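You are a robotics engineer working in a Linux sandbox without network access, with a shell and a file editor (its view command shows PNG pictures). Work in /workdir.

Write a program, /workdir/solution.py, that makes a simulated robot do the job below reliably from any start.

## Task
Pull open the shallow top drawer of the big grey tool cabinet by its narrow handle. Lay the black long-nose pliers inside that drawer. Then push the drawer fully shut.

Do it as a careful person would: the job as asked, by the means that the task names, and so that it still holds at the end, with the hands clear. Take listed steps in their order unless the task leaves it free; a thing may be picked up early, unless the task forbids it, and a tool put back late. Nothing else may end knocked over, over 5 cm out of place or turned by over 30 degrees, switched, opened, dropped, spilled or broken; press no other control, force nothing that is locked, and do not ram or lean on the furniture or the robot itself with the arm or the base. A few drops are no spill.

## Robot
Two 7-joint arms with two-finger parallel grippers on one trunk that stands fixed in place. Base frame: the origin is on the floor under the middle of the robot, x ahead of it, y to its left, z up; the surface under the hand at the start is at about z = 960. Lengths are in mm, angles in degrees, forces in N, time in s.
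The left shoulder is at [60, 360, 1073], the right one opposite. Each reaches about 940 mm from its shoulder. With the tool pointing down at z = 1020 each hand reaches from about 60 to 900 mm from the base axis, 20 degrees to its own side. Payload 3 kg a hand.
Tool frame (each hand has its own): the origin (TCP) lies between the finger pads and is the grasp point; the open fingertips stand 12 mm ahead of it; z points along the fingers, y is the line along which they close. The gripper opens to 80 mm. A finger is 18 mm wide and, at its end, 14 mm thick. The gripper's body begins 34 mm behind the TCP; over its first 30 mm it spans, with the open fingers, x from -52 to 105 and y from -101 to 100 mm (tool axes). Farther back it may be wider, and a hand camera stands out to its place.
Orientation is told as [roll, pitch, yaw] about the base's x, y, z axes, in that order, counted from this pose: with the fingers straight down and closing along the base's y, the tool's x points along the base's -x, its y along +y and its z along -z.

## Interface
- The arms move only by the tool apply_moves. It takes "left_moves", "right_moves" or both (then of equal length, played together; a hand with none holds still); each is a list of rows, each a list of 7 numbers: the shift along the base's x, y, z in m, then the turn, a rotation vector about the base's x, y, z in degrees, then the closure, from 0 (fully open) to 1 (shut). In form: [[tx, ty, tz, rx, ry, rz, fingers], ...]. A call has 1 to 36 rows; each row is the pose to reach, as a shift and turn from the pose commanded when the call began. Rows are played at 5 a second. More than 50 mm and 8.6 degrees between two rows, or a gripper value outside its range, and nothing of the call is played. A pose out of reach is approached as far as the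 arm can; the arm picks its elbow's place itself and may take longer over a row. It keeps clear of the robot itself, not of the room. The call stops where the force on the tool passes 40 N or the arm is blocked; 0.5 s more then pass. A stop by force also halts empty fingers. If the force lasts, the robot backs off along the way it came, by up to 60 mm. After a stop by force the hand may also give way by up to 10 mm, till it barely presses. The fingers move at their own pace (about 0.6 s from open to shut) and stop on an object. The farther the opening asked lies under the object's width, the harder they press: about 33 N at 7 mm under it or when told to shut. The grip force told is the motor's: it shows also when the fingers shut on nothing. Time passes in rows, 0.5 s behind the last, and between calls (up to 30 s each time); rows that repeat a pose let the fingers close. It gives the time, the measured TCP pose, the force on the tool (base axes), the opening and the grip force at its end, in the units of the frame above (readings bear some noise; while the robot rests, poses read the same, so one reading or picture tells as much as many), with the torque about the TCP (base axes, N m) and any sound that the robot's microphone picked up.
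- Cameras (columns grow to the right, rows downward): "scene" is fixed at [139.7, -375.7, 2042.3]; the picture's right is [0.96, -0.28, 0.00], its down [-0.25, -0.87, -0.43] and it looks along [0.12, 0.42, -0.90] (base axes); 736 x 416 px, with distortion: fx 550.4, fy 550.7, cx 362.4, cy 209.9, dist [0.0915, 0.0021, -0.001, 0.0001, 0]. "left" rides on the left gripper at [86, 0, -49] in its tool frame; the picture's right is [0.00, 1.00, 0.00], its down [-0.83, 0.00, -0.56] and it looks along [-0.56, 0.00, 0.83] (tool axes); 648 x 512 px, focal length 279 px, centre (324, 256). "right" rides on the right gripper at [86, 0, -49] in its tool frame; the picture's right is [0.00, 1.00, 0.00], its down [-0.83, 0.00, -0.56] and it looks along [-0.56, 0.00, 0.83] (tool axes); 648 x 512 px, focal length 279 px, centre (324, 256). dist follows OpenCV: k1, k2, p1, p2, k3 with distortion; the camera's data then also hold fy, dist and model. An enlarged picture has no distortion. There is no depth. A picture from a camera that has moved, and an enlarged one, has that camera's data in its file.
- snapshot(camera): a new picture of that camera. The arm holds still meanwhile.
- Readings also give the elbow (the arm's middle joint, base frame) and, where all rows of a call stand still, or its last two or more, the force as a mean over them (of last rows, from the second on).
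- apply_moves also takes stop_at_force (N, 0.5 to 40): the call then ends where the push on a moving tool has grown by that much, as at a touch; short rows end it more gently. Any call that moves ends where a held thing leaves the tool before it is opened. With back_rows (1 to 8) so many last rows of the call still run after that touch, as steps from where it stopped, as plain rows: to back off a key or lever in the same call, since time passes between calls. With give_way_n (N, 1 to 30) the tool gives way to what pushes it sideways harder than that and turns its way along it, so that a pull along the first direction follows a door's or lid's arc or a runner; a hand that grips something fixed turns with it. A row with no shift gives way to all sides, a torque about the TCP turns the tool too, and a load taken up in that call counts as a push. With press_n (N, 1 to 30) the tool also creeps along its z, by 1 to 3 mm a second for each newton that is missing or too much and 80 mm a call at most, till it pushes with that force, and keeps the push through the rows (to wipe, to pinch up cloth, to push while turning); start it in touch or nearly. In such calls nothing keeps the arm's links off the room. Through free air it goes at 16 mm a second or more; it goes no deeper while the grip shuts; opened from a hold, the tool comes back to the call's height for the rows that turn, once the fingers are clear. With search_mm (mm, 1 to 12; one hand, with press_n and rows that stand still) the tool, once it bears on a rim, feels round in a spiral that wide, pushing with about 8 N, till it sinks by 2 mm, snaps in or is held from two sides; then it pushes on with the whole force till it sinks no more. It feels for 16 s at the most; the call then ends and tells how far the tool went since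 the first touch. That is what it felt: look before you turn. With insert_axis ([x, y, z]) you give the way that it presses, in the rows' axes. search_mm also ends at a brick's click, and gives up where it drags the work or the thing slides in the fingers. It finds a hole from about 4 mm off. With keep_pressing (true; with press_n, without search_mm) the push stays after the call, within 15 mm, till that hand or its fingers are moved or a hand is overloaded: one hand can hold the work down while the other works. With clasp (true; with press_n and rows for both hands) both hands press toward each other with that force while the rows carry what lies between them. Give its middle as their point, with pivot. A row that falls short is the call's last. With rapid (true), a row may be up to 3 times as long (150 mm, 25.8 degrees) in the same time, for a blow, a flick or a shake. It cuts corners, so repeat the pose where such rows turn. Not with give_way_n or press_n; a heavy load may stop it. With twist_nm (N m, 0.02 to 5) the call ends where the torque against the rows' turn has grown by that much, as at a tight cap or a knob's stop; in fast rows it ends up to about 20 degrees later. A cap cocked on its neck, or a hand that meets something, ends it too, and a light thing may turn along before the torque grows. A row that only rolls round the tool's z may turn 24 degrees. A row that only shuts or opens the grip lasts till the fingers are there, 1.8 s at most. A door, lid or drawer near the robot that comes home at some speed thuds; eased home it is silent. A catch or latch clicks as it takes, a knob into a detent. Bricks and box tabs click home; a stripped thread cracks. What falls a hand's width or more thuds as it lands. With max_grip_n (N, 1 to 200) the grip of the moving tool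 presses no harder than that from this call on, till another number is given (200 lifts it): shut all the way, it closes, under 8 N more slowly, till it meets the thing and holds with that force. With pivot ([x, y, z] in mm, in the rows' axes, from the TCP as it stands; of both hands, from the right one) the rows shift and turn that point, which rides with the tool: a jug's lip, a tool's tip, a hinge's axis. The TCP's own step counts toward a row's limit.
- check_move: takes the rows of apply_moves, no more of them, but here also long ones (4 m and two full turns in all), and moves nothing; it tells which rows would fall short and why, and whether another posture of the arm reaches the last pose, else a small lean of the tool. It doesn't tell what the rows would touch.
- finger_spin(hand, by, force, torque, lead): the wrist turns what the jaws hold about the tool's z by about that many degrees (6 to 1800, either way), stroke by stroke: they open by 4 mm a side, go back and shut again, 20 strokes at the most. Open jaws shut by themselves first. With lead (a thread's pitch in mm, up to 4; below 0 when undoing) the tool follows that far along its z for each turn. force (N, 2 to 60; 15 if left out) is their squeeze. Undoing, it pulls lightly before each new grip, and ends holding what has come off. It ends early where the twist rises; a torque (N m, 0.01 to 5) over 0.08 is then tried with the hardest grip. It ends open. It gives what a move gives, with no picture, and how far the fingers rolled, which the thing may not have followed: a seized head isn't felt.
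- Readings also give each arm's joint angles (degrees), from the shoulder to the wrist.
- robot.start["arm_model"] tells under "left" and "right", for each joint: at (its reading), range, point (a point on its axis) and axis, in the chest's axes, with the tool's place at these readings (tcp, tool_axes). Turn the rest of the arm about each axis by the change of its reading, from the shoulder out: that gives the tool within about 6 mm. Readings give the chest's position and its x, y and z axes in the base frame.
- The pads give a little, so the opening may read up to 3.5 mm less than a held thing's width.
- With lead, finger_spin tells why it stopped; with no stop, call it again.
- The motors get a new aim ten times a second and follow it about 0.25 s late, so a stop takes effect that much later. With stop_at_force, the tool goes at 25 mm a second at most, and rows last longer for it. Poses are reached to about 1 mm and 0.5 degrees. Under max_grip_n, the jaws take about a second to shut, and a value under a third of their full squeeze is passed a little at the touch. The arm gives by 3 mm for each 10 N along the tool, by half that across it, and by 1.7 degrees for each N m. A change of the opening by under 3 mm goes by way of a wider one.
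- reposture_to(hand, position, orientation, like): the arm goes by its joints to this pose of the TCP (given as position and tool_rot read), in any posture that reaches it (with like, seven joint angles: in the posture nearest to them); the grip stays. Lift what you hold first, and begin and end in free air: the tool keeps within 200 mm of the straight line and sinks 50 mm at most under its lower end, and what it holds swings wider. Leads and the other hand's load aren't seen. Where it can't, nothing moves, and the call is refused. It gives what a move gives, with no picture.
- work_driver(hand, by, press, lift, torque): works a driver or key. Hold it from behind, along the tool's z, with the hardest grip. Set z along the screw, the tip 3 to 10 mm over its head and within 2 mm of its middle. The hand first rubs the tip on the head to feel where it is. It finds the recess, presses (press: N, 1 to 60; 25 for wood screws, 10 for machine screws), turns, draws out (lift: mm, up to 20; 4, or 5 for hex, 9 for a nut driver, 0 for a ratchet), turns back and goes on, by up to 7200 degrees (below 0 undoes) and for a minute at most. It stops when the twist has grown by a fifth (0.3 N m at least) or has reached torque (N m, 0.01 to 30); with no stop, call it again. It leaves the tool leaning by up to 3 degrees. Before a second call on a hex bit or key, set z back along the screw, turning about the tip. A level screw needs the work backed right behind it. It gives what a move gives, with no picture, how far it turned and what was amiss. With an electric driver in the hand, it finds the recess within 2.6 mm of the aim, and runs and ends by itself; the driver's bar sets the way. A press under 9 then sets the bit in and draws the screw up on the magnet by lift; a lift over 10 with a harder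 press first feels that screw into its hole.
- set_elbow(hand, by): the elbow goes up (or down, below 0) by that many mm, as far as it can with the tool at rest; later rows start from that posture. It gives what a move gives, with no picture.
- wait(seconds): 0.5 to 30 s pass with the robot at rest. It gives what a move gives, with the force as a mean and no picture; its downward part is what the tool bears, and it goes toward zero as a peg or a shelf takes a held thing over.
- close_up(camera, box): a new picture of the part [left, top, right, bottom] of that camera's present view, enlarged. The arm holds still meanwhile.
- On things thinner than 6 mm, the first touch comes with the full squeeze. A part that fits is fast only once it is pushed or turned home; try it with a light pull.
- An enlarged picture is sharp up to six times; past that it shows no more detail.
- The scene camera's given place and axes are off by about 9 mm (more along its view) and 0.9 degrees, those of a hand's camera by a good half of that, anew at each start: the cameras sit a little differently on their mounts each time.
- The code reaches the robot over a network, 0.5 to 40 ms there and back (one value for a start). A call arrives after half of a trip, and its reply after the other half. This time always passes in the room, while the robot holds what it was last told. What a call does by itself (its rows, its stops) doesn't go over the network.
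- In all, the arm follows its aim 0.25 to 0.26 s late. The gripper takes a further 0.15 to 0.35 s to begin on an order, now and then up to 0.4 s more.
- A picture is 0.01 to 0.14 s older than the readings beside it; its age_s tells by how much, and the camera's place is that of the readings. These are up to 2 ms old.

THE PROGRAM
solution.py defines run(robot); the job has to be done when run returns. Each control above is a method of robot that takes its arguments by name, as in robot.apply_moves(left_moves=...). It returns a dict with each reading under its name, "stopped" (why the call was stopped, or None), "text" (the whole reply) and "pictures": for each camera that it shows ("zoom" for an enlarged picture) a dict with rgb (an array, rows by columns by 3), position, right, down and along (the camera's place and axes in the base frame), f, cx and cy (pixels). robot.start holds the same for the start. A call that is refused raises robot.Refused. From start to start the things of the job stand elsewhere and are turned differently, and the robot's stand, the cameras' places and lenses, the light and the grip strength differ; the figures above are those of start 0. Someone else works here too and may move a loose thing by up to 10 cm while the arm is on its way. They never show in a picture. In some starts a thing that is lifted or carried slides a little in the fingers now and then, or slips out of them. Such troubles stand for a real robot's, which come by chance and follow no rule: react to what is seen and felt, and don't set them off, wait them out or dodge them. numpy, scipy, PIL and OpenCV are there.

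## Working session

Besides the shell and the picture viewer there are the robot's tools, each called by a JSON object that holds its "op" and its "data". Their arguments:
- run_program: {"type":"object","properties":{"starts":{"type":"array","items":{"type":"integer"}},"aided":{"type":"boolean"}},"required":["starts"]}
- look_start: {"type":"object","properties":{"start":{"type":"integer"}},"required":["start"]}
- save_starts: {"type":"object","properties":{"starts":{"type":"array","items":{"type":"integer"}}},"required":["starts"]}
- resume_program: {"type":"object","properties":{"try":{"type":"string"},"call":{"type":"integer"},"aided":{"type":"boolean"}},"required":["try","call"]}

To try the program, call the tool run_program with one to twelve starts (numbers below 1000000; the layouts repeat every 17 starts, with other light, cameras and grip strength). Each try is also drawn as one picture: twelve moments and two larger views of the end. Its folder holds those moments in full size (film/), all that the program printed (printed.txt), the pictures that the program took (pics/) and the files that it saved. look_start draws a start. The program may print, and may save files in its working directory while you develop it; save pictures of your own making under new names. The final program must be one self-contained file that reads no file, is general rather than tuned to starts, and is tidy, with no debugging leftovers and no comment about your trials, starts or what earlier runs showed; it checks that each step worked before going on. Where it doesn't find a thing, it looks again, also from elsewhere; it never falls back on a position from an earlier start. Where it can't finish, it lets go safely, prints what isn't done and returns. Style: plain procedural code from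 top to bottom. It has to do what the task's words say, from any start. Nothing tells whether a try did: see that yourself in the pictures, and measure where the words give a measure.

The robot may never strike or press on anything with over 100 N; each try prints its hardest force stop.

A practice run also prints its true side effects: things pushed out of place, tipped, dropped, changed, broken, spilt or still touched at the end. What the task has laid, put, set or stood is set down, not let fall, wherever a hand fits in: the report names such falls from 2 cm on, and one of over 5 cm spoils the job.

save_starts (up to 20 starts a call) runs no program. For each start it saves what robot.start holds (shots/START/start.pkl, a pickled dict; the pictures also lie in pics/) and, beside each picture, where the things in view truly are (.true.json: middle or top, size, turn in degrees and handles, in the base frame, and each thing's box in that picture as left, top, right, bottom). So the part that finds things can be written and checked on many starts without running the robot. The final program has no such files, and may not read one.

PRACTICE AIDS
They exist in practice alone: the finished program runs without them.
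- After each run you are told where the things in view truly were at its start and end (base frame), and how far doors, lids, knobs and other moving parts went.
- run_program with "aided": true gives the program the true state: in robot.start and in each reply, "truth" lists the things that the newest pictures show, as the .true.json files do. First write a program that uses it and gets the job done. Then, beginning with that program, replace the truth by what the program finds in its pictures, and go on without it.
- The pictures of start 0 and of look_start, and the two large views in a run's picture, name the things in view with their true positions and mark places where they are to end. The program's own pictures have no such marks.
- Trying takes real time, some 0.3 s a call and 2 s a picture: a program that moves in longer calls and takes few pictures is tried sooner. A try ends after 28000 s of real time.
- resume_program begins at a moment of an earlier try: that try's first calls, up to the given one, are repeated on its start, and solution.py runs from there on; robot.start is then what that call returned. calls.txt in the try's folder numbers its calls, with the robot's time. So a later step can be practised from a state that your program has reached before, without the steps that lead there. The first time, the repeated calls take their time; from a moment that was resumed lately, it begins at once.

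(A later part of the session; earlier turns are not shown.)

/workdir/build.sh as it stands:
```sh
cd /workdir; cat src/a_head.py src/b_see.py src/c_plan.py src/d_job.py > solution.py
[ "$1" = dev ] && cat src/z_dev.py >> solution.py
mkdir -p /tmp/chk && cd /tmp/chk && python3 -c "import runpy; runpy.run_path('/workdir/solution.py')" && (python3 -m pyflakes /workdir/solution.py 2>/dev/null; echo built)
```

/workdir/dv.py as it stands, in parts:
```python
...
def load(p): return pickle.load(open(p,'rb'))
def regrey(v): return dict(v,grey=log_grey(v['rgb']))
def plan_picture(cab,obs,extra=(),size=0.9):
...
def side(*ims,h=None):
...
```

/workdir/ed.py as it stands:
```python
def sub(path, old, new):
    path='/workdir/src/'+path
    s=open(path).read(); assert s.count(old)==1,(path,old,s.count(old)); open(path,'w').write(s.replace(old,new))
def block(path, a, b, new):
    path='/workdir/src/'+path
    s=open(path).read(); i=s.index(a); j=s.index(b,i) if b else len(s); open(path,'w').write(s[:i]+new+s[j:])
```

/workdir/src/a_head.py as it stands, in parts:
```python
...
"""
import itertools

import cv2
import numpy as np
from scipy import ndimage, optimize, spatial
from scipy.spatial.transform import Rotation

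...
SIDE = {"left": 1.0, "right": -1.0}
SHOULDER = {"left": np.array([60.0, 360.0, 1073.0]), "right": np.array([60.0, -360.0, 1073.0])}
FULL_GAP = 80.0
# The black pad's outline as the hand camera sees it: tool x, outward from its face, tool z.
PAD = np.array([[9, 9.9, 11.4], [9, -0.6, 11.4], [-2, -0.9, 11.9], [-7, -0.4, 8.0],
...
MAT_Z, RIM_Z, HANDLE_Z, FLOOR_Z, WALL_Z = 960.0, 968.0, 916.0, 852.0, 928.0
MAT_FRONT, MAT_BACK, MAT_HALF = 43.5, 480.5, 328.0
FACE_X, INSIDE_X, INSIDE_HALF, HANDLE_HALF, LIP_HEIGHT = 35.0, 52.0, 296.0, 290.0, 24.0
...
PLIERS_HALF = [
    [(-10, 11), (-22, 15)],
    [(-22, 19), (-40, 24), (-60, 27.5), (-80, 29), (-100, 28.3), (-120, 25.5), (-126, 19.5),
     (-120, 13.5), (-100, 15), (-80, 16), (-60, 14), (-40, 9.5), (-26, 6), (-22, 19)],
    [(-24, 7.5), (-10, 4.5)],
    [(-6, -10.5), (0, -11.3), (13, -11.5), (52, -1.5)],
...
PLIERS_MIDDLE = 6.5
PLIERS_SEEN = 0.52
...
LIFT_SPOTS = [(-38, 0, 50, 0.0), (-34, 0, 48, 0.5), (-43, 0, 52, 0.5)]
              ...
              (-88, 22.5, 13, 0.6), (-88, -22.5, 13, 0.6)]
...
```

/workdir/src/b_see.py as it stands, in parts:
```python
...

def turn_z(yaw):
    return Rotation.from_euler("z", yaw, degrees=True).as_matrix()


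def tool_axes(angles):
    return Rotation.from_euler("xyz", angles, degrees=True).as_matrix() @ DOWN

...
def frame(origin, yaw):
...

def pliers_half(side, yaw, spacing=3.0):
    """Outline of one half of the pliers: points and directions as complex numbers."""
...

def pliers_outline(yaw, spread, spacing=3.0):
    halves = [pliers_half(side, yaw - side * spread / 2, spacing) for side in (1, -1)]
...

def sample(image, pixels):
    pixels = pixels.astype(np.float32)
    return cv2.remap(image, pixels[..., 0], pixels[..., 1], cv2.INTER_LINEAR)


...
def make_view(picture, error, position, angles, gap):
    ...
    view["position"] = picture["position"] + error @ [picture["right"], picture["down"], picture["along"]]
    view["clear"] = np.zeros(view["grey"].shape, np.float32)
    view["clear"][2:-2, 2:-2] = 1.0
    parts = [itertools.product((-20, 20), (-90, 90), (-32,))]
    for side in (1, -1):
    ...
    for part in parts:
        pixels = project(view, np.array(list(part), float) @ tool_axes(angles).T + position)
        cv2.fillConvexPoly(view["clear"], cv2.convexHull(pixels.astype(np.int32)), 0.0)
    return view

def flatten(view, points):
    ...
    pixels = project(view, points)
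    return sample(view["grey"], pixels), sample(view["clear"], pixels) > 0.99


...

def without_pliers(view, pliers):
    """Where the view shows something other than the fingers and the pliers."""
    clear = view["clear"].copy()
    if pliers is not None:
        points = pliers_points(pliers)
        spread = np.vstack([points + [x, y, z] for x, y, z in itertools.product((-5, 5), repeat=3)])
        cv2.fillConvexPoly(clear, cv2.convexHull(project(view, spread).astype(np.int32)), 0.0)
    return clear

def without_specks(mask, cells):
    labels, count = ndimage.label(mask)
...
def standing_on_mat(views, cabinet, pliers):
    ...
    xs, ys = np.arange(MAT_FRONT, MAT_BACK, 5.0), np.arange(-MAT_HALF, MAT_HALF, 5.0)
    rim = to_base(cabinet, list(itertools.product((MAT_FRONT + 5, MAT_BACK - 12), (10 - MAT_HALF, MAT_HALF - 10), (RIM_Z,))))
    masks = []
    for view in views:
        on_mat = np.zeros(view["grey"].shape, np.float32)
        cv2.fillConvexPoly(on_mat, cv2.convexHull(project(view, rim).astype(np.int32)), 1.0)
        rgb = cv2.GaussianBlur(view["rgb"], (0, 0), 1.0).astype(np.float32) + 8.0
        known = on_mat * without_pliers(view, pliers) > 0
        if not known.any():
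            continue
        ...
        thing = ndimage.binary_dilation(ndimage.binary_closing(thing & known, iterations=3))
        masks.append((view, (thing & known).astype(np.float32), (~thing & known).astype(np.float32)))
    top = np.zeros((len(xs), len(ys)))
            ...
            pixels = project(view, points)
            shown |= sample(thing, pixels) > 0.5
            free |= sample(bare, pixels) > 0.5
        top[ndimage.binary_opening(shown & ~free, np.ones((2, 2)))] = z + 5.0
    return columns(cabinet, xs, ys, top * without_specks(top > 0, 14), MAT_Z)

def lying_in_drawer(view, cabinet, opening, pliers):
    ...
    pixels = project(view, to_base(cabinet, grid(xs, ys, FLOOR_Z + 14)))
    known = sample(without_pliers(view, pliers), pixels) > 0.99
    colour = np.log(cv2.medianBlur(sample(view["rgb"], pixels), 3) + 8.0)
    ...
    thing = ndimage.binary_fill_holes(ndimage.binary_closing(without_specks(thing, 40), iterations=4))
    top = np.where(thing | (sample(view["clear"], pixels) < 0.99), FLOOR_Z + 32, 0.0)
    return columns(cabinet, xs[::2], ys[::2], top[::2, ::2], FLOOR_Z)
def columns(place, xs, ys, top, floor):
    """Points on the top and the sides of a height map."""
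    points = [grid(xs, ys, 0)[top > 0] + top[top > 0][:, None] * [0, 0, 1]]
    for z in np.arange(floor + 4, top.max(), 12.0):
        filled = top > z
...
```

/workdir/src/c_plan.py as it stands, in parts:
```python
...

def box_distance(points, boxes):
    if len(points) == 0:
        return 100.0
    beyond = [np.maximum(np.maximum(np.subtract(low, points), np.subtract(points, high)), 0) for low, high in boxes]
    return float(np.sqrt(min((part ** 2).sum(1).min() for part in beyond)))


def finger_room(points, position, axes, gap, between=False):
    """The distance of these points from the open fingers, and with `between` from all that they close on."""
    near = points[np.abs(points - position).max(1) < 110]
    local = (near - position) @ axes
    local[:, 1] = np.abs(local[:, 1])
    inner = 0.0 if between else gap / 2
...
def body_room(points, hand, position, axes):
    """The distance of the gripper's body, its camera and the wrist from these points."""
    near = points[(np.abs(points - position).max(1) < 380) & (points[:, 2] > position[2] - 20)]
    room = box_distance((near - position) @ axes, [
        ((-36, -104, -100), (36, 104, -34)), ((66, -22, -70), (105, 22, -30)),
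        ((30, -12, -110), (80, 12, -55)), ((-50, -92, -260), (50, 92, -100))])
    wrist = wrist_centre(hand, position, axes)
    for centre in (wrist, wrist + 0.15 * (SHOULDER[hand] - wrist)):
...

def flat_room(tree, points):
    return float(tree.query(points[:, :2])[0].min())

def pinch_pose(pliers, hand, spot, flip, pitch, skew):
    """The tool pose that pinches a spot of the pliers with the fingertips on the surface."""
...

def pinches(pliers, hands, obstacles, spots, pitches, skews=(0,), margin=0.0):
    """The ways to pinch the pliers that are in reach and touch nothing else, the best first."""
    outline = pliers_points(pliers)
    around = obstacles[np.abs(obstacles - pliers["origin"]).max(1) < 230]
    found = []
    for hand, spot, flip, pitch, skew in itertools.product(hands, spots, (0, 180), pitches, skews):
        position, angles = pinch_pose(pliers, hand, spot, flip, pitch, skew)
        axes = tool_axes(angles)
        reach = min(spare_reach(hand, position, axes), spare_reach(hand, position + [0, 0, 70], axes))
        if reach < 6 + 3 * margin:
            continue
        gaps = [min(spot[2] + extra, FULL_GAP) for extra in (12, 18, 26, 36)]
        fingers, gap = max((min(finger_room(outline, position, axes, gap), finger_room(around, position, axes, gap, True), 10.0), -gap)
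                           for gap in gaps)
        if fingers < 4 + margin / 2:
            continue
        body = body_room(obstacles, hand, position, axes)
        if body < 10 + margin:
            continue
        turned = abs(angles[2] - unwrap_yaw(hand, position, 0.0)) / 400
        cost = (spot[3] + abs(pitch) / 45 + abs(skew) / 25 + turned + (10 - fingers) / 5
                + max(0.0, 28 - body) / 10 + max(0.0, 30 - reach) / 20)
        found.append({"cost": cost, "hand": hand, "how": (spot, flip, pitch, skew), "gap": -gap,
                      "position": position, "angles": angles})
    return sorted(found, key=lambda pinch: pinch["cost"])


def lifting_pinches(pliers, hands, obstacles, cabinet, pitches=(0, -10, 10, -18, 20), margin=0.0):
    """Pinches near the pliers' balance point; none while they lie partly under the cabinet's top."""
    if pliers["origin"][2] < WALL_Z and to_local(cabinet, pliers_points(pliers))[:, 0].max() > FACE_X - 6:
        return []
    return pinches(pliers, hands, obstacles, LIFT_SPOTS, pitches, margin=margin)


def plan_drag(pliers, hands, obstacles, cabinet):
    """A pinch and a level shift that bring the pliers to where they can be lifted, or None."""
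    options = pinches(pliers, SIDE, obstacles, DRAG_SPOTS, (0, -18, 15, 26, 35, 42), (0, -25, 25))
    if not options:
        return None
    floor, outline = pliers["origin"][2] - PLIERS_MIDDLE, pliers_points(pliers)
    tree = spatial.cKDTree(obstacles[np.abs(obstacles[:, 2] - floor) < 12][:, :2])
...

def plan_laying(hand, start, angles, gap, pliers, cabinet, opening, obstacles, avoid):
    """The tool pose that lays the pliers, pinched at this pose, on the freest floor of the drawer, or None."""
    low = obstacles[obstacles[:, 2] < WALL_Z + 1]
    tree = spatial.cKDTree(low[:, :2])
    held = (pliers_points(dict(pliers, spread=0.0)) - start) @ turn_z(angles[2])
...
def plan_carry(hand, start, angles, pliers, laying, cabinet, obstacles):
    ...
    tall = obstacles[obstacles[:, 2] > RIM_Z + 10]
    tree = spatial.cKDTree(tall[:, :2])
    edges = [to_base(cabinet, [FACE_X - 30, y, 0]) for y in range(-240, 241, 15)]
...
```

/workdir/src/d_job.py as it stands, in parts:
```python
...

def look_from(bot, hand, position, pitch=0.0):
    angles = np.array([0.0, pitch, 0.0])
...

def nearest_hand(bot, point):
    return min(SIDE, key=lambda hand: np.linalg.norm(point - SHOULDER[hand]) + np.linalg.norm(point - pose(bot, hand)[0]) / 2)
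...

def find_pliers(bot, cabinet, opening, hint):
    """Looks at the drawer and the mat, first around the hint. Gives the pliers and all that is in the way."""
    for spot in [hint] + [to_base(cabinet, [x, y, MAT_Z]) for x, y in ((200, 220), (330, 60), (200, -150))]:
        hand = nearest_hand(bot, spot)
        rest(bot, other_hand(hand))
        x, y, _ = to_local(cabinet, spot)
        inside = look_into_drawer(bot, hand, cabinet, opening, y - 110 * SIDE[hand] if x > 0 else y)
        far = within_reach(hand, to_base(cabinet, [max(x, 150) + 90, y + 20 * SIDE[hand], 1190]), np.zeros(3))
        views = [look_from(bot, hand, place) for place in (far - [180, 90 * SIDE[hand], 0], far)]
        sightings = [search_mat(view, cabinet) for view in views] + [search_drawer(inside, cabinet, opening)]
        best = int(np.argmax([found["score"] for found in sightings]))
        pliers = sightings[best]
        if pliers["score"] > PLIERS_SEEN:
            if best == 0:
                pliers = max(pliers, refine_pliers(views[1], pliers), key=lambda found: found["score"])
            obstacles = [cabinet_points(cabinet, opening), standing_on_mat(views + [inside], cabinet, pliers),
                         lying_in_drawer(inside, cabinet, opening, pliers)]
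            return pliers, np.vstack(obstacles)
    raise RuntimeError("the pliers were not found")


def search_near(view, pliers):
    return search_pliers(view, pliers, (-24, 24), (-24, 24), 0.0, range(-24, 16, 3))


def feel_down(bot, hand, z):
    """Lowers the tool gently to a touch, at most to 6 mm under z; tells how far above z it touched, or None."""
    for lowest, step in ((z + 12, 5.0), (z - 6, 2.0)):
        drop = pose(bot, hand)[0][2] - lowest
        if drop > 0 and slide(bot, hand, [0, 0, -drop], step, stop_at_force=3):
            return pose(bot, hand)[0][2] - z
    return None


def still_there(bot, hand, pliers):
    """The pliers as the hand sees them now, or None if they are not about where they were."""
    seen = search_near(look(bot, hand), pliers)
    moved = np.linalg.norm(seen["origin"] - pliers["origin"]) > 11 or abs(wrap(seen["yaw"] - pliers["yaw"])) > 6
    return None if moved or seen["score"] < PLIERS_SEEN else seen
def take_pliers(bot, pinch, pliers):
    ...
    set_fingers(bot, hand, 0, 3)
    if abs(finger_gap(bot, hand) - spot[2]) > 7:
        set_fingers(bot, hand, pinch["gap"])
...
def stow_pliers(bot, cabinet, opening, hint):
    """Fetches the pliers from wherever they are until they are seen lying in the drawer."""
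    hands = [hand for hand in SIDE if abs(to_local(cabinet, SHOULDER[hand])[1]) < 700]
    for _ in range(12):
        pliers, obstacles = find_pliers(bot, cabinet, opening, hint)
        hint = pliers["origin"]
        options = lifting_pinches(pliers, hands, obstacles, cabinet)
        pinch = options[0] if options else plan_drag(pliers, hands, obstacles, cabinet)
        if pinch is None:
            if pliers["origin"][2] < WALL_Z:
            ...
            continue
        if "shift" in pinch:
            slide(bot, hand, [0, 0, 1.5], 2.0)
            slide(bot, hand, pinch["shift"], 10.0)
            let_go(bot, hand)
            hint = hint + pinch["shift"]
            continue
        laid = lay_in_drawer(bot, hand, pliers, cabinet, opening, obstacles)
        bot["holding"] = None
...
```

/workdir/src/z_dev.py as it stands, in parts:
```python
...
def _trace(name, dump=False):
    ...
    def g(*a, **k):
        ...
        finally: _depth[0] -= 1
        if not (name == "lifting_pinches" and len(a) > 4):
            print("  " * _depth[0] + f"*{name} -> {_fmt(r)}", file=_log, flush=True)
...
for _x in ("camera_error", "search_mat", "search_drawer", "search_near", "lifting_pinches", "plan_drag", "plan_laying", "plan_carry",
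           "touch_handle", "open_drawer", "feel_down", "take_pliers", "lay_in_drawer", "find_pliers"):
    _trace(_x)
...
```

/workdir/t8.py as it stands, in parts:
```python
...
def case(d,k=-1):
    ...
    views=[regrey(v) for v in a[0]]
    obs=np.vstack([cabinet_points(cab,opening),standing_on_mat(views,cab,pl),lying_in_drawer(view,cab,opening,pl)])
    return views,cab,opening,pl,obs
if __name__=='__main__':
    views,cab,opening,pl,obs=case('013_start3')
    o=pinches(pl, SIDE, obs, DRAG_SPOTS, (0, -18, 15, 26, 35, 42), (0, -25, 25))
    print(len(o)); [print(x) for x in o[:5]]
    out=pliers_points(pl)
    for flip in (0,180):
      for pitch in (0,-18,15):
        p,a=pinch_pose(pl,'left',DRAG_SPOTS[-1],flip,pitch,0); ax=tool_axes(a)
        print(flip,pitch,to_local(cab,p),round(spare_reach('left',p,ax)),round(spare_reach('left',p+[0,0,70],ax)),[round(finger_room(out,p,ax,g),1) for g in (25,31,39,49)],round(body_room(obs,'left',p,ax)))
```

```bash
cd /workdir && python3 - <<'E'
from ed import *
sub('b_see.py','''    rim = to_base(cabinet, list(itertools.product((MAT_FRONT + 5, MAT_BACK - 12), (10 - MAT_HALF, MAT_HALF - 10), (RIM_Z,))))
    masks = []
    for view in views:
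        on_mat = np.zeros(view["grey"].shape, np.float32)
        cv2.fillConvexPoly(on_mat, cv2.convexHull(project(view, rim).astype(np.int32)), 1.0)
        rgb = cv2.GaussianBlur(view["rgb"], (0, 0), 1.0).astype(np.float32) + 8.0
        known = on_mat * without_pliers(view, pliers) > 0
''','''    corners = list(itertools.product((MAT_FRONT + 10, MAT_BACK - 14), (10 - MAT_HALF, MAT_HALF - 10)))
    masks = []
    for view in views:
        known = without_pliers(view, pliers)
        for z in (MAT_Z, RIM_Z):
            known &= covered(view, to_base(cabinet, [(x, y, z) for x, y in corners]))
        rgb = cv2.GaussianBlur(view["rgb"], (0, 0), 1.0).astype(np.float32) + 8.0
''')
block('b_see.py','def without_pliers','def without_specks','''def without_pliers(view, pliers):
    """Where the view shows something other than the fingers and the pliers."""
    points = np.vstack([pliers_points(pliers) + corner for corner in itertools.product((-6, 6), repeat=3)])
    return view["clear"] & ~covered(view, points)


''')
sub('b_see.py','''def sample(image, pixels):
    pixels = pixels.astype(np.float32)
    return cv2.remap(image, pixels[..., 0], pixels[..., 1], cv2.INTER_LINEAR)
''','''def covered(view, points):
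    """The part of the view that these points span."""
    mask = np.zeros(view["rgb"].shape[:2], np.uint8)
    return cv2.fillConvexPoly(mask, cv2.convexHull(project(view, points).clip(-3e4, 3e4).astype(np.int32)), 1) > 0


def sample(image, pixels):
    pixels = pixels.astype(np.float32)
    if image.dtype == bool:
        return sample(image.astype(np.float32), pixels) > 0.99
    return cv2.remap(image, pixels[..., 0], pixels[..., 1], cv2.INTER_LINEAR)
''')
sub('b_see.py','''    view["clear"] = np.zeros(view["grey"].shape, np.float32)
    view["clear"][2:-2, 2:-2] = 1.0
''','''    view["clear"] = np.zeros(view["grey"].shape, bool)
    view["clear"][2:-2, 2:-2] = True
''')
sub('b_see.py','''        pixels = project(view, np.array(list(part), float) @ tool_axes(angles).T + position)
        cv2.fillConvexPoly(view["clear"], cv2.convexHull(pixels.astype(np.int32)), 0.0)
''','''        view["clear"] &= ~covered(view, np.array(list(part), float) @ tool_axes(angles).T + position)
''')
sub('b_see.py','sample(view["clear"], pixels) > 0.99\n','sample(view["clear"], pixels)\n')
sub('b_see.py','(view, (thing & known).astype(np.float32), (~thing & known).astype(np.float32))','(view, thing & known, ~thing & known)')
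sub('b_see.py','sample(thing, pixels) > 0.5','sample(thing, pixels)')
sub('b_see.py','sample(bare, pixels) > 0.5','sample(bare, pixels)')
sub('b_see.py','sample(without_pliers(view, pliers), pixels) > 0.99','sample(without_pliers(view, pliers), pixels)')
sub('b_see.py','(sample(view["clear"], pixels) < 0.99)','~sample(view["clear"], pixels)')
sub('b_see.py','without_specks(top > 0, 14)','without_specks(top > 0, 30)')
block('c_plan.py','def pinches','def plan_laying','''def pinches(pliers, hands, obstacles, spots, pitches, skews=(0,), margin=0.0):
    """The ways to pinch the pliers that are in reach and touch nothing else, the best first."""
    outline = pliers_points(pliers)
    around = obstacles[np.abs(obstacles - pliers["origin"]).max(1) < 230]
    found = []
    for hand, spot, flip, pitch, skew in itertools.product(hands, spots, (0, 180), pitches, skews):
        position, angles = pinch_pose(pliers, hand, spot, flip, pitch, skew)
        axes = tool_axes(angles)
        reach = min(spare_reach(hand, position, axes), spare_reach(hand, position + [0, 0, 70], axes))
        if reach < 6 + 3 * margin:
            continue
        body = body_room(obstacles, hand, position, axes)
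        if body < 9 + margin:
            continue
        gaps = [min(spot[2] + extra, FULL_GAP) for extra in (12, 18, 26)]
        rooms = [min(finger_room(outline, position, axes, gap), finger_room(around, position, axes, gap, True), 9.0) for gap in gaps]
        if max(rooms) < 4 + margin / 3:
            continue
        turned = abs(angles[2] - unwrap_yaw(hand, position, 0.0)) / 400
        cost = (spot[3] + abs(pitch) / 45 + abs(skew) / 25 + turned + (9 - max(rooms)) / 5
                + max(0.0, 28 - body) / 10 + max(0.0, 30 - reach) / 20)
        found.append({"cost": cost, "hand": hand, "how": (spot, flip, pitch, skew), "gap": gaps[np.argmax(rooms)],
                      "position": position, "angles": angles})
    return sorted(found, key=lambda pinch: pinch["cost"])


def lifting_pinches(pliers, hands, obstacles, cabinet, spots=LIFT_SPOTS, pitches=(0, -10, 10, -18, 20), margin=0.0):
    """Pinches at the pliers' balance point; none while they lie partly under the cabinet's top."""
    if pliers["origin"][2] < WALL_Z and to_local(cabinet, pliers_points(pliers))[:, 0].max() > FACE_X - 6:
        return []
    return pinches(pliers, hands, obstacles, spots, pitches, margin=margin)


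def dragged(pliers, points, shift, turn):
    """Points that ride with the pliers, once those are shifted and turned about their balance point."""
    middle = to_base(pliers, [LIFT_SPOTS[0][0], 0, 0])
    return (points - middle) @ turn_z(turn).T + middle + shift


def drag_poses(pliers, pinch, shift, turn):
    parts = np.linspace(0, 1, 2 + int(np.linalg.norm(shift) / 12 + abs(turn) / 7))[1:]
    return [(dragged(pliers, pinch["position"], shift * part, turn * part), pinch["angles"] + [0, 0, turn * part]) for part in parts]


def can_follow(pinch, poses, obstacles):
    hand = pinch["hand"]
    for position, angles in poses[::-1]:
        axes = tool_axes(angles)
        if (abs(unwrap_yaw(hand, position, angles[2]) - angles[2]) > 1 or spare_reach(hand, position, axes) < 5
                or body_room(obstacles, hand, position, axes) < 9 or finger_room(obstacles, position, axes, pinch["gap"]) < 3):
            return False
    return True


def plan_drag(pliers, hands, obstacles, cabinet):
    """A pinch and the poses that slide the pliers to where they can be lifted, or else to more room. Or None."""
    options = pinches(pliers, SIDE, obstacles, DRAG_SPOTS, (0, -18, 15, 26, 35, 42), (0, -25, 25))
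    options = list({(pinch["how"][0], pinch["how"][2] > 20): pinch for pinch in options[::-1]}.values())
    options.sort(key=lambda pinch: pinch["cost"])
    floor, outline = pliers["origin"][2] - PLIERS_MIDDLE, pliers_points(pliers)
    tree = spatial.cKDTree(obstacles[np.abs(obstacles[:, 2] - floor) < 12][:, :2])
    room = flat_room(tree, outline)
    moves = itertools.product(range(-240, 121, 15), range(-150, 151, 15), range(-90, 91, 30))
    possible = []
    for x, y, turn in sorted(moves, key=lambda move: np.hypot(move[0], move[1]) + 2 * abs(move[2]))[1:] if options else ():
        shift, parts = np.array([x, y, 0.0]), np.linspace(1, 0, 2 + int(np.hypot(x, y) / 5 + abs(turn) / 3))[:-1]
        if any(flat_room(tree, dragged(pliers, outline, shift * part, turn * part)) < min(room - 1.0, 4.0) for part in parts):
            continue
        there = dict(pliers, **frame(dragged(pliers, pliers["origin"], shift, turn), pliers["yaw"] + turn))
        plans = (dict(pinch, drag=(shift, turn)) for pinch in options if can_follow(pinch, drag_poses(pliers, pinch, shift, turn), obstacles))
        if lifting_pinches(there, hands, obstacles, cabinet, LIFT_SPOTS[:1], (0,), 9.0):
            for plan in plans:
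                return plan
        else:
            possible.append((there, plans))
    best, most = None, 0
    for there, plans in possible:
        plan = next(plans, None)
        if plan is not None:
            if lifting_pinches(there, hands, obstacles, cabinet, LIFT_SPOTS[:1], margin=3.0):
                return plan
            ways = len(pinches(there, hands, obstacles, DRAG_SPOTS[:5], (0, 26)))
            if ways > most:
                best, most = plan, ways
    return best


''')
block('d_job.py','def look_from','def nearest_hand','''def look_from(bot, hand, position, pitch=0.0, yaw=0.0):
    angles = np.array([0.0, pitch, yaw])
    bot["closure"][hand] = 0.0
    rise(bot, hand)
    move(bot, hand, (within_reach(hand, position, angles), angles))
    return look(bot, hand)


''')
block('d_job.py','def find_pliers','def search_near','''def find_pliers(bot, cabinet, opening, hint):
    """Looks at the drawer and the mat, first around the hint. Gives the pliers, the looking hand and its views."""
    for spot in [hint] + [to_base(cabinet, [x, y, MAT_Z]) for x, y in ((200, 220), (330, 60), (200, -150))]:
        hand = nearest_hand(bot, spot)
        rest(bot, other_hand(hand))
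        x, y, _ = to_local(cabinet, spot)
        inside = look_into_drawer(bot, hand, cabinet, opening, y - 110 * SIDE[hand] if x > 0 else y)
        far = within_reach(hand, to_base(cabinet, [max(x, 150) + 90, y + 20 * SIDE[hand], 1190]), np.zeros(3))
        views = [look_from(bot, hand, place) for place in (far - [180, 90 * SIDE[hand], 0], far)]
        sightings = [search_mat(view, cabinet) for view in views] + [search_drawer(inside, cabinet, opening)]
        pliers = max(sightings, key=lambda found: found["score"])
        if pliers["score"] > PLIERS_SEEN:
            return pliers, hand, [inside] + views
    raise RuntimeError("the pliers were not found")


def in_the_way(views, cabinet, opening, pliers):
    return np.vstack([cabinet_points(cabinet, opening), standing_on_mat(views, cabinet, pliers),
                      lying_in_drawer(views[0], cabinet, opening, pliers)])


def choose_pinch(bot, hand, views, pliers, cabinet, opening):
    """A pinch that lifts the pliers or else drags them, and the obstacles. Where room is short, it looks from behind too."""
    hands = [side for side in SIDE if abs(to_local(cabinet, SHOULDER[side])[1]) < 700]
    obstacles = in_the_way(views, cabinet, opening, pliers)
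    options = lifting_pinches(pliers, hands, obstacles, cabinet)
    if not options and pliers["origin"][2] > WALL_Z:
        spot = to_base(cabinet, [300, to_local(cabinet, pliers["origin"])[1] - 60, 1170])
        views = views + [look_from(bot, hand, spot, -15.0, -160.0 * SIDE[hand])]
        obstacles = in_the_way(views, cabinet, opening, pliers)
        options = lifting_pinches(pliers, hands, obstacles, cabinet)
    return options[0] if options else plan_drag(pliers, hands, obstacles, cabinet), obstacles


''')
sub('d_job.py','''    hands = [hand for hand in SIDE if abs(to_local(cabinet, SHOULDER[hand])[1]) < 700]
    for _ in range(12):
        pliers, obstacles = find_pliers(bot, cabinet, opening, hint)
        hint = pliers["origin"]
        options = lifting_pinches(pliers, hands, obstacles, cabinet)
        pinch = options[0] if options else plan_drag(pliers, hands, obstacles, cabinet)
''','''    for _ in range(16):
        pliers, hand, views = find_pliers(bot, cabinet, opening, hint)
        hint = pliers["origin"]
        pinch, obstacles = choose_pinch(bot, hand, views, pliers, cabinet, opening)
''')
sub('d_job.py','''        if "shift" in pinch:
            slide(bot, hand, [0, 0, 1.5], 2.0)
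            slide(bot, hand, pinch["shift"], 10.0)
            let_go(bot, hand)
            hint = hint + pinch["shift"]
            continue
''','''        if "drag" in pinch:
            position, angles = pose(bot, hand)
            move(bot, hand, *drag_poses(pliers, {"position": position + [0, 0, 1.5], "angles": angles}, *pinch["drag"]))
            let_go(bot, hand)
            hint = hint + pinch["drag"][0]
            continue
''')
sub('d_job.py','> 11 or abs','> 18 or abs')
sub('d_job.py','abs(finger_gap(bot, hand) - spot[2]) > 7','abs(finger_gap(bot, hand) - spot[2]) > (9 if "drag" in pinch else 4.5)')
sub('z_dev.py','len(a) > 4','len(a) > 4')
sub('z_dev.py','"lay_in_drawer", "find_pliers"','"lay_in_drawer", "find_pliers"')
s=open('dv.py').read().replace("dict(v,grey=log_grey(v['rgb']))","dict(v,grey=log_grey(v['rgb']),clear=v['clear']>0)"); open('dv.py','w').write(s)
s=open('t8.py').read().replace("lying_in_drawer(view,","lying_in_drawer(regrey(view),"); s=s[:s.index('if __name__')]+'''if __name__=='__main__':
  ims=[]
  for d in sys.argv[1:]:
    views,cab,opening,pl,obs=case(d)
    hands = [side for side in SIDE if abs(to_local(cab, SHOULDER[side])[1]) < 700]
    print(d,lifting_pinches(pl,hands,obs,cab)[:1])
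    t=time.time(); p=plan_drag(pl,hands,obs,cab); print(time.time()-t,p)
    ex=[pliers_points(pl)]+([dragged(pl,pliers_points(pl),*p['drag'])] if p else [])
    ims.append(plan_picture(cab,obs,ex))
  cv2.imwrite('v1.png',side(*ims,h=560))
'''; open('t8.py','w').write(s)
E
./build.sh dev; python3 t8.py 013_start2 013_start3
```

```text
built
013_start2 []
6.053296327590942 {'cost': np.float64(0.868085949245025), 'hand': 'right', 'how': ((0, 0, 23, 0.0), 180, -18, 0), 'gap': 49, 'position': array([ 878.8, -248.4,  974.2]), 'angles': array([  0. , -18. , -11.2]), 'drag': (array([-120.,    0.,    0.]), 0)}
013_start3 []
348.2152330875397 None
```

```bash
cd /workdir && python3 - <<'E'
from ed import *
block('c_plan.py','def flat_room','def pinch_pose','''def room_map(points):
    """The level distance from these points, on a grid of 2 mm."""
    corner = points[:, :2].min(0) - 700.0
    cells = np.round((points[:, :2] - corner) / 2).astype(int)
    free = np.ones(cells.max(0) + 350, bool)
    free[cells[:, 0], cells[:, 1]] = False
    return corner, 2.0 * ndimage.distance_transform_edt(free)


def flat_room(rooms, points):
    corner, distance = rooms
    return float(ndimage.map_coordinates(distance, ((points[:, :2] - corner) / 2).T, order=1, mode="nearest").min())


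''')
s=open('src/c_plan.py').read()
s=s.replace('tree = spatial.cKDTree(obstacles[np.abs(obstacles[:, 2] - floor) < 12][:, :2])','rooms = room_map(obstacles[np.abs(obstacles[:, 2] - floor) < 12])').replace('tree = spatial.cKDTree(low[:, :2])','rooms = room_map(low)').replace('tree = spatial.cKDTree(tall[:, :2])','rooms = room_map(tall)').replace('flat_room(tree','flat_room(rooms')
open('src/c_plan.py','w').write(s)
sub('a_head.py',', spatial\n','\n')
sub('c_plan.py','''    near = points[(np.abs(points - position).max(1) < 380) & (points[:, 2] > position[2] - 20)]
    room = box_distance((near - position) @ axes, [
        ((-36, -104, -100), (36, 104, -34)), ((66, -22, -70), (105, 22, -30)),
        ((30, -12, -110), (80, 12, -55)), ((-50, -92, -260), (50, 92, -100))])
''','''    near = points[points[:, 2] > position[2] + 14 - 110 * np.linalg.norm(axes[:2, 2])]
    room = box_distance((near - position) @ axes, [
        ((-36, -104, -100), (36, 104, -34)), ((66, -22, -70), (105, 22, -30)),
        ((30, -12, -110), (80, 12, -55)), ((-50, -92, -260), (50, 92, -100))])
''')
block('c_plan.py','def box_distance','def finger_room','''def box_distance(points, boxes):
    """The least distance between points and boxes given by two corners, 40 at the most."""
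    lows, highs = np.array(boxes, float).transpose(1, 0, 2)
    near = points[((points > lows.min(0) - 40) & (points < highs.max(0) + 40)).all(1)][:, None]
    return float(np.linalg.norm(np.clip(near, lows, highs) - near, axis=2).min(initial=40.0))


''')
sub('c_plan.py','''    near = points[np.abs(points - position).max(1) < 110]
    local = (near - position) @ axes
''','''    local = (points - position) @ axes
''')
sub('b_see.py','''    points = [grid(xs, ys, 0)[top > 0] + top[top > 0][:, None] * [0, 0, 1]]
''','''    tops = (top > 0) & ((ndimage.minimum_filter(top, 3) < top) | (np.indices(top.shape) % 2 == 0).all(0))
    points = [grid(xs, ys, 0)[tops] + top[tops][:, None] * [0, 0, 1]]
''')
sub('c_plan.py','''        else:
            possible.append((there, plans))
''','''        elif np.hypot(x, y) + abs(turn) < 110:
            possible.append((there, plans))
''')
sub('c_plan.py','''        plans = (dict(pinch, drag=(shift, turn)) for pinch in options if can_follow(pinch, drag_poses(pliers, pinch, shift, turn), obstacles))
        if lifting_pinches(there, hands, obstacles, cabinet, LIFT_SPOTS[:1], (0,), 9.0):
            for plan in plans:
                return plan
        elif np.hypot(x, y) + abs(turn) < 110:
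            possible.append((there, plans))
    best, most = None, 0
    for there, plans in possible:
        plan = next(plans, None)
        if plan is not None:
''','''        if lifting_pinches(there, hands, obstacles, cabinet, LIFT_SPOTS[:1], (0,), 9.0):
            plan = dragging_pinch(pliers, options, shift, turn, obstacles)
            if plan is not None:
                return plan
        elif np.hypot(x, y) + abs(turn) < 110:
            possible.append((there, shift, turn))
    best, most = None, 0
    for there, shift, turn in possible:
        plan = dragging_pinch(pliers, options, shift, turn, obstacles)
        if plan is not None:
''')
block('c_plan.py','def can_follow','def plan_drag','''def dragging_pinch(pliers, options, shift, turn, obstacles):
    """The first of these pinches with which the hand can go along on that drag, or None."""
    for pinch in options:
        hand = pinch["hand"]
        for position, angles in drag_poses(pliers, pinch, shift, turn)[::-1]:
            axes = tool_axes(angles)
            if (abs(unwrap_yaw(hand, position, angles[2]) - angles[2]) > 1 or spare_reach(hand, position, axes) < 5
                    or body_room(obstacles, hand, position, axes) < 9 or finger_room(obstacles, position, axes, pinch["gap"]) < 3):
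                break
        else:
            return dict(pinch, drag=(shift, turn))
    return None


''')
E
./build.sh dev; nproc; timeout 500 python3 - <<'E'
import sys; sys.argv=['x']
from t8 import *
import cProfile,pstats
views,cab,opening,pl,obs=case('013_start3'); print(len(obs))
pr=cProfile.Profile(); pr.enable(); print(plan_drag(pl,['left','right'],obs,cab)); pr.disable()
pstats.Stats(pr).sort_stats('cumtime').print_stats(14)
E
```

```text
built
2
9708
{'cost': np.float64(2.9198568345119096), 'hand': 'left', 'how': ((-88, -22.5, 13, 0.6), 180, 26, 0), 'gap': 31, 'position': array([772.9, 146.9, 974.7]), 'angles': array([   0. ,   26. , -171.7]), 'drag': (array([-60.,  30.,   0.]), 30)}
         12962130 function calls (12962113 primitive calls) in 75.296 seconds

   Ordered by: cumulative time
   List reduced from 205 to 14 due to restriction <14>

   ncalls  tottime  percall  cumtime  percall filename:lineno(function)
        1    0.191    0.191   75.294   75.294 <string>:504(plan_drag)
     3674    0.103    0.000   28.019    0.008 {built-in method builtins.any}
   172310    1.204    0.000   27.916    0.000 <string>:516(<genexpr>)
     3719    1.561    0.000   26.965    0.007 <string>:446(pinches)
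     3696    0.028    0.000   25.868    0.007 <string>:472(lifting_pinches)
     1161    0.149    0.000   19.417    0.017 <string>:490(dragging_pinch)
    11208    5.289    0.000   15.690    0.001 <string>:411(body_room)
   213733    5.061    0.000   14.981    0.000 <string>:479(dragged)
   168637    2.704    0.000   13.731    0.000 <string>:432(flat_room)
    31389    4.980    0.000   11.811    0.000 <string>:396(box_distance)
   374142   11.067    0.000   11.067    0.000 {method 'reduce' of 'numpy.ufunc' objects}
     3720    0.054    0.000    9.948    0.003 <string>:111(pliers_points)
     3720    0.087    0.000    9.515    0.003 <string>:106(pliers_outline)
```

```bash
cd /workdir && python3 - <<'E'
from ed import *
block('c_plan.py','def plan_drag','def plan_laying','''def plan_drag(pliers, hands, obstacles, cabinet, opening):
    """A pinch and a drag that slide the pliers to where they can be lifted, or else to more room. Or None."""
    options = pinches(pliers, SIDE, obstacles, DRAG_SPOTS, (0, -18, 15, 26, 35, 42), (0, -25, 25))
    options = {(pinch["how"][0], pinch["how"][2] > 20): pinch for pinch in options[::-1]}
    options = sorted(options.values(), key=lambda pinch: pinch["cost"])
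    floor, outline = pliers["origin"][2] - PLIERS_MIDDLE, pliers_points(pliers)
    rooms = room_map(obstacles[np.abs(obstacles[:, 2] - floor) < 12])
    front, half = (MAT_FRONT, MAT_HALF) if floor > WALL_Z else (INSIDE_X - opening, INSIDE_HALF)

    def room(shift, turn):
        points = dragged(pliers, outline, shift, turn)
        x, y, _ = to_local(cabinet, points).T
        return min(flat_room(rooms, points), x.min() - front, MAT_BACK - x.max(), half - np.abs(y).max())

    def plan(shift, turn):
        parts = np.linspace(0, 1, 2 + int(np.linalg.norm(shift) / 6 + abs(turn) / 4))
        pinch = dragging_pinch(pliers, options, shift, turn, obstacles)
        return pinch if pinch and min(room(shift * part, turn * part) for part in parts) > tightest else None

    tightest, short = min(room(np.zeros(3), 0) - 1.0, 4.0), []
    moves = itertools.product(range(-240, 121, 15), range(-150, 151, 15), range(-90, 91, 30))
    for x, y, turn in sorted(moves, key=lambda move: np.hypot(move[0], move[1]) + 2 * abs(move[2]))[1:]:
        shift = np.array([x, y, 0.0])
        if options and room(shift, turn) > 8:
            there = dict(pliers, **frame(dragged(pliers, pliers["origin"], shift, turn), pliers["yaw"] + turn))
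            if lifting_pinches(there, hands, obstacles, cabinet, LIFT_SPOTS[:1], (0,), 9.0) and plan(shift, turn):
                return plan(shift, turn)
            if np.hypot(x, y) + abs(turn) < 110:
                short.append((there, shift, turn))
    best, most = None, 0
    for there, shift, turn in short:
        if plan(shift, turn):
            if lifting_pinches(there, hands, obstacles, cabinet, LIFT_SPOTS[:1], margin=3.0):
                return plan(shift, turn)
            ways = len(pinches(there, hands, obstacles, DRAG_SPOTS[:5], (0, 26)))
            if ways > most:
                best, most = plan(shift, turn), ways
    return best


''')
sub('b_see.py','''def pliers_outline(yaw, spread, spacing=3.0):''','''def pliers_outline(yaw, spread, spacing=3.0):''')
block('b_see.py','def pliers_half','def pliers_outline','''@functools.cache
def half_outline(spacing):
    return [np.vstack(part) for part in zip(*(along_line(line, spacing) for line in PLIERS_HALF))]


def pliers_half(side, yaw, spacing=3.0):
    """Outline of one half of the pliers: points and directions as complex numbers."""
    return [part @ [1, side * 1j] * np.exp(1j * np.radians(yaw)) for part in half_outline(spacing)]


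''')
sub('a_head.py','import itertools\n','import functools\nimport itertools\n')
block('b_see.py','def turn_z','def tool_axes','''def turn_z(yaw):
    cos, sin = np.cos(np.radians(yaw)), np.sin(np.radians(yaw))
    return np.array([[cos, -sin, 0.0], [sin, cos, 0.0], [0.0, 0.0, 1.0]])


''')
sub('d_job.py','plan_drag(pliers, hands, obstacles, cabinet)','plan_drag(pliers, hands, obstacles, cabinet, opening)')
s=open('t8.py').read().replace('obs,cab); print(time','obs,cab,opening); print(time'); open('t8.py','w').write(s)
E
./build.sh dev; timeout 500 python3 t8.py 013_start2 013_start3
```

```text
built
013_start2 []
0.9830629825592041 {'cost': np.float64(0.868085949245025), 'hand': 'right', 'how': ((0, 0, 23, 0.0), 180, -18, 0), 'gap': 49, 'position': array([ 878.8, -248.4,  974.2]), 'angles': array([  0. , -18. , -11.2]), 'drag': (array([-120.,    0.,    0.]), 0)}
013_start3 []
2.645019292831421 {'cost': np.float64(2.7189245426112754), 'hand': 'left', 'how': ((-88, -22.5, 13, 0.6), 0, -18, 0), 'gap': 31, 'position': array([772.9, 146.9, 974.2]), 'angles': array([  0. , -18. ,   8.3]), 'drag': (array([ 15., -45.,   0.]), -30)}
```

```bash
cd /workdir && cat src/a_head.py src/b_see.py src/c_plan.py src/d_job.py > solution.py && cat >> solution.py <<'E'

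def run(robot):
    bot = {"robot": robot, "now": robot.start, "closure": {"left": 0.0, "right": 0.0}, "camera": {}, "holding": None}
    look_from(bot, "right", [400, -360, 1350], -15.0)
    move(bot, "right", (np.array([500., -230, 1230]), np.array([0., -56, 90])))
    ims = []
    for yaw in (0, -90, 90):
        move(bot, "left", (np.array([500., 60, 1200]), np.array([0., 0, yaw])))
        v = look(bot, "right")
        im = cv2.resize(v["rgb"][..., ::-1].copy(), None, fx=2, fy=2, interpolation=cv2.INTER_CUBIC)
        p, a = pose(bot, "left")
        for lo, hi in [((-36, -104, -100), (36, 104, -34)), ((66, -22, -70), (105, 22, -30)), ((30, -12, -110), (80, 12, -55)), ((-50, -92, -260), (50, 92, -100))]:
            c = np.array(list(itertools.product(*zip(lo, hi))), float)
            q = (project(v, c @ tool_axes(a).T + p) * 2).astype(int)
            for i, j in itertools.combinations(range(8), 2):
                if (c[i] != c[j]).sum() == 1: cv2.line(im, tuple(map(int, q[i])), tuple(map(int, q[j])), (0, 0, 255), 1)
        c = (project(v, p + [0, 0, 90]) * 2).astype(int)
        ims.append(cv2.getRectSubPix(im, (520, 640), (float(c[0]), float(c[1]))))
    cv2.imwrite("hand.png", np.hstack(ims))
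E
```

```text
(no output)
```

{"op": "run_program", "data": {"starts": [9], "aided": true}}

```text
start 9: the program ran to its end; ended at 20 s after 10 calls; force stops 0; side effects: none; picture: runs/014_start9/film.png
truly, at the start (base frame, mm): top tool cabinet drawer middle [751.0, -130.0, 872.0], slid to 0.0 (shut 0.0, open 375.0); long-nose pliers middle [788.0, 111.0, 966.0], turned -147.0 degrees; hand brush middle [710.0, -140.0, 999.0], turned -90.0 degrees; pliers handle middle [807.0, 98.0, 966.0], turned to -0.0 degrees (shut 0.0, open 30.0)
truly, at the end (base frame, mm): top tool cabinet drawer middle [751.0, -130.0, 872.0], slid to 0.0 (shut 0.0, open 375.0); long-nose pliers middle [788.0, 111.0, 966.0], turned -147.0 degrees; hand brush middle [710.0, -140.0, 999.0], turned -90.0 degrees; pliers handle middle [807.0, 98.0, 966.0], turned to -0.0 degrees (shut 0.0, open 30.0)
truly, parts that move: top tool cabinet drawer slides from 0 (shut) to 375 (open) mm: 0 at the start, 0 to 0 on the way, 0 at the end; pliers handle turns from 0 (shut) to 30 (open) degrees: -0 at the start, -0 to -0 on the way, -0 at the end
```

View /workdir/runs/014_start9/hand.png

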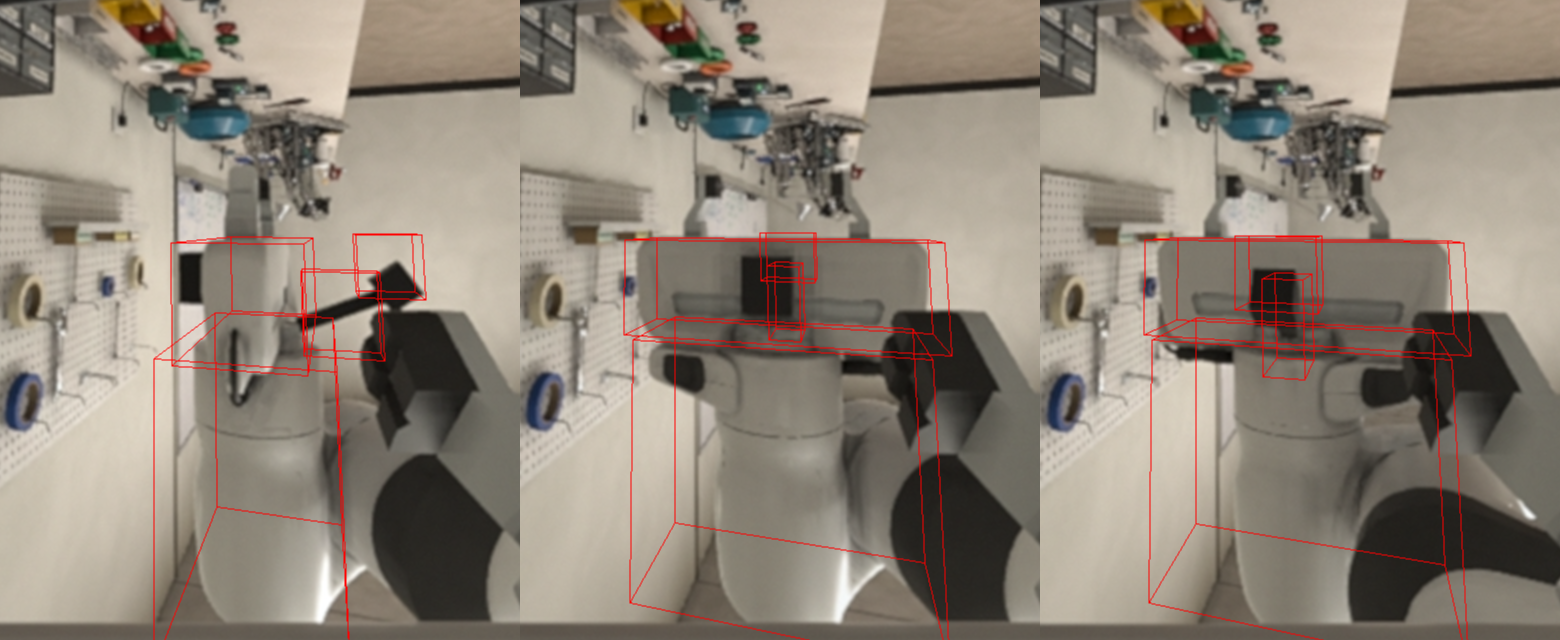

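```bash
cd /workdir && python3 - <<'E'
from ed import *
sub('c_plan.py','''    room = box_distance((near - position) @ axes, [
        ((-36, -104, -100), (36, 104, -34)), ((66, -22, -70), (105, 22, -30)),
        ((30, -12, -110), (80, 12, -55)), ((-50, -92, -260), (50, 92, -100))])
''','''    room = box_distance((near - position) @ axes, HAND_BOXES)
''')
sub('a_head.py','''# The black pad''','''# The gripper's body, the block on its back, the camera with its bracket, and the last links (tool axes).
HAND_BOXES = [((-26, -103, -100), (26, 103, -34)), ((-33, -55, -100), (33, 55, -42)), ((-53, -25, -92), (0, 25, -42)),
              ((66, -22, -75), (106, 22, -33)), ((30, -12, -110), (80, 12, -55)), ((-50, -92, -260), (50, 92, -100))]
# The black pad''')
E
./build.sh dev
```

```text
built
```

{"op": "run_program", "data": {"starts": [3,2,0], "aided": true}}

```text
start 3: the program ran to its end; ended at 322 s after 160 calls; force stops 0; side effects: none; picture: runs/015_start3/film.png
truly, at the start (base frame, mm): top tool cabinet drawer middle [701.0, -130.0, 872.0], slid to 0.0 (shut 0.0, open 375.0); long-nose pliers middle [820.0, 166.0, 966.0], turned 9.0 degrees; hand brush middle [660.0, -65.0, 999.0], turned -90.0 degrees; pliers handle middle [808.0, 187.0, 966.0], turned to 0.3 degrees (shut 0.0, open 30.0); dustpan middle [860.0, -115.0, 992.0], turned -90.0 degrees; pinion gear middle [906.0, 387.0, 912.0], turned 83.0 degrees; pinion gear middle [903.0, 412.0, 912.0], turned -9.0 degrees; pinion gear middle [933.0, 383.0, 912.0], turned -37.0 degrees; pinion gear middle [908.0, 443.0, 912.0], turned 115.0 degrees; second tool cabinet drawer middle [701.0, -130.0, 779.0], slid to 0.0 (shut 0.0, open 375.0); pinion gear middle [937.0,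 413.0, 912.0], turned -113.0 degrees; top right small parts cabinet drawer middle [950.0, 413.0, 925.0], slid to 0.0 (shut 0.0, open 117.0)
truly, at the end (base frame, mm): top tool cabinet drawer middle [701.0, -130.0, 872.0], slid to -0.0 (shut 0.0, open 375.0); long-nose pliers middle [749.0, -30.0, 858.0], turned -179.0 degrees; hand brush middle [660.0, -65.0, 999.0], turned -90.0 degrees
truly, parts that move: top tool cabinet drawer slides from 0 (shut) to 375 (open) mm: 0 at the start, 0 to 288.4 on the way, -0 at the end; pliers handle turns from 0 (shut) to 30 (open) degrees: 0.3 at the start, -0 to 0.8 on the way, -0 at the end; second tool cabinet drawer slides from 0 (shut) to 375 (open) mm: 0 at the start, 0 to 0 on the way, 0 at the end; top right small parts cabinet drawer slides from 0 (shut) to 117 (open) mm: 0 at the start, 0 to 0 on the way, 0 at the end; third tool cabinet drawer slides from 0 (shut) to 375 (open) mm: 0 at the start, 0 to 0 on the way, 0 at the end; fourth tool cabinet drawer slides from 0 (shut) to 375 (open) mm: 0 at the start, 0 to 0 on the way, 0 at the end
Done: the pliers lie in the top drawer and it is shut.

start 2: the program ran to its end; ended at 371 s after 222 calls; force stops 0; side effects: none; picture: runs/015_start2/film.png
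truly, at the start (base frame, mm): top tool cabinet drawer middle [751.0, -480.0, 872.0], slid to 0.0 (shut 0.0, open 375.0); long-nose pliers middle [916.0, -246.0, 966.0], turned 170.0 degrees; hand brush middle [710.0, -588.0, 999.0], turned -90.0 degrees
truly, at the end (base frame, mm): top tool cabinet drawer middle [462.0, -480.0, 872.0], slid to 289.0 (shut 0.0, open 375.0); long-nose pliers middle [495.0, -362.0, 860.0], turned -153.0 degrees; top tool cabinet drawer inside top [552.0, -480.0, 852.0], turned -90.0 degrees
truly, parts that move: top tool cabinet drawer slides from 0 (shut) to 375 (open) mm: 0 at the start, 0 to 289 on the way, 289 at the end; parts scale tare button slides from 0 (shut) to 2 (open) mm: -0 at the start, -0 to -0 on the way, -0 at the end; second tool cabinet drawer slides from 0 (shut) to 375 (open) mm: 0 at the start, 0 to 0 on the way, 0 at the end; pliers handle turns from 0 (shut) to 30 (open) degrees: -0 at the start, -0 to 15.2 on the way, 0 at the end; third tool cabinet drawer slides from 0 (shut) to 375 (open) mm: 0 at the start, 0 to 0 on the way, 0 at the end; fourth tool cabinet drawer slides from 0 (shut) to 375 (open) mm: 0 at the start, 0 to 0 on the way, 0 at the end; top right small parts cabinet drawer slides from 0 (shut) to 117 (open) mm: 0 at the start, 0 to 0 on the way, 0 at the end; light switch rocker turns from -7 (shut) to 7 (open) degrees: 7 at the start, 7 to 7 on the way, 7 at the end
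The pliers slipped out of the fingers; looking for them.
Stopped because the pliers could not be brought into the drawer. Not done: lay the pliers in it, shut the drawer.

start 0: the program ran to its end; ended at 159 s after 77 calls; force stops 0; side effects: none; picture: runs/015_start0/film.png
truly, at the start (base frame, mm): top tool cabinet drawer middle [601.0, -130.0, 872.0], slid to 0.0 (shut 0.0, open 375.0); long-nose pliers middle [592.0, 161.0, 966.0], turned -180.0 degrees; pliers handle middle [601.0, 139.0, 966.0], turned to -0.0 degrees (shut 0.0, open 30.0); hand brush middle [560.0, -68.0, 999.0], turned -90.0 degrees; dustpan middle [760.0, -118.0, 992.0], turned -90.0 degrees; second tool cabinet drawer middle [601.0, -130.0, 779.0], slid to 0.0 (shut 0.0, open 375.0); pinion gear middle [806.0, 387.0, 912.0], turned 83.0 degrees
truly, at the end (base frame, mm): top tool cabinet drawer middle [601.0, -130.0, 872.0], slid to -0.0 (shut 0.0, open 375.0); long-nose pliers middle [608.0, -32.0, 858.0], turned 180.0 degrees; hand brush middle [560.0, -68.0, 999.0], turned -90.0 degrees
truly, parts that move: top tool cabinet drawer slides from 0 (shut) to 375 (open) mm: 0 at the start, 0 to 253.4 on the way, -0 at the end; pliers handle turns from 0 (shut) to 30 (open) degrees: -0 at the start, -0 to 1.1 on the way, -0 at the end; second tool cabinet drawer slides from 0 (shut) to 375 (open) mm: 0 at the start, 0 to 0 on the way, 0 at the end; third tool cabinet drawer slides from 0 (shut) to 375 (open) mm: 0 at the start, 0 to 0 on the way, 0 at the end; fourth tool cabinet drawer slides from 0 (shut) to 375 (open) mm: 0 at the start, 0 to 0 on the way, 0 at the end; top right small parts cabinet drawer slides from 0 (shut) to 117 (open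) mm: 0 at the start, 0 to 0 on the way, 0 at the end; middle right small parts cabinet drawer slides from 0 (shut) to 117 (open) mm: 0 at the start, 0 to 0 on the way, 0 at the end; parts scale tare button slides from 0 (shut) to 2 (open) mm: -0 at the start, -0 to -0 on the way, -0 at the end
Done: the pliers lie in the top drawer and it is shut.
```

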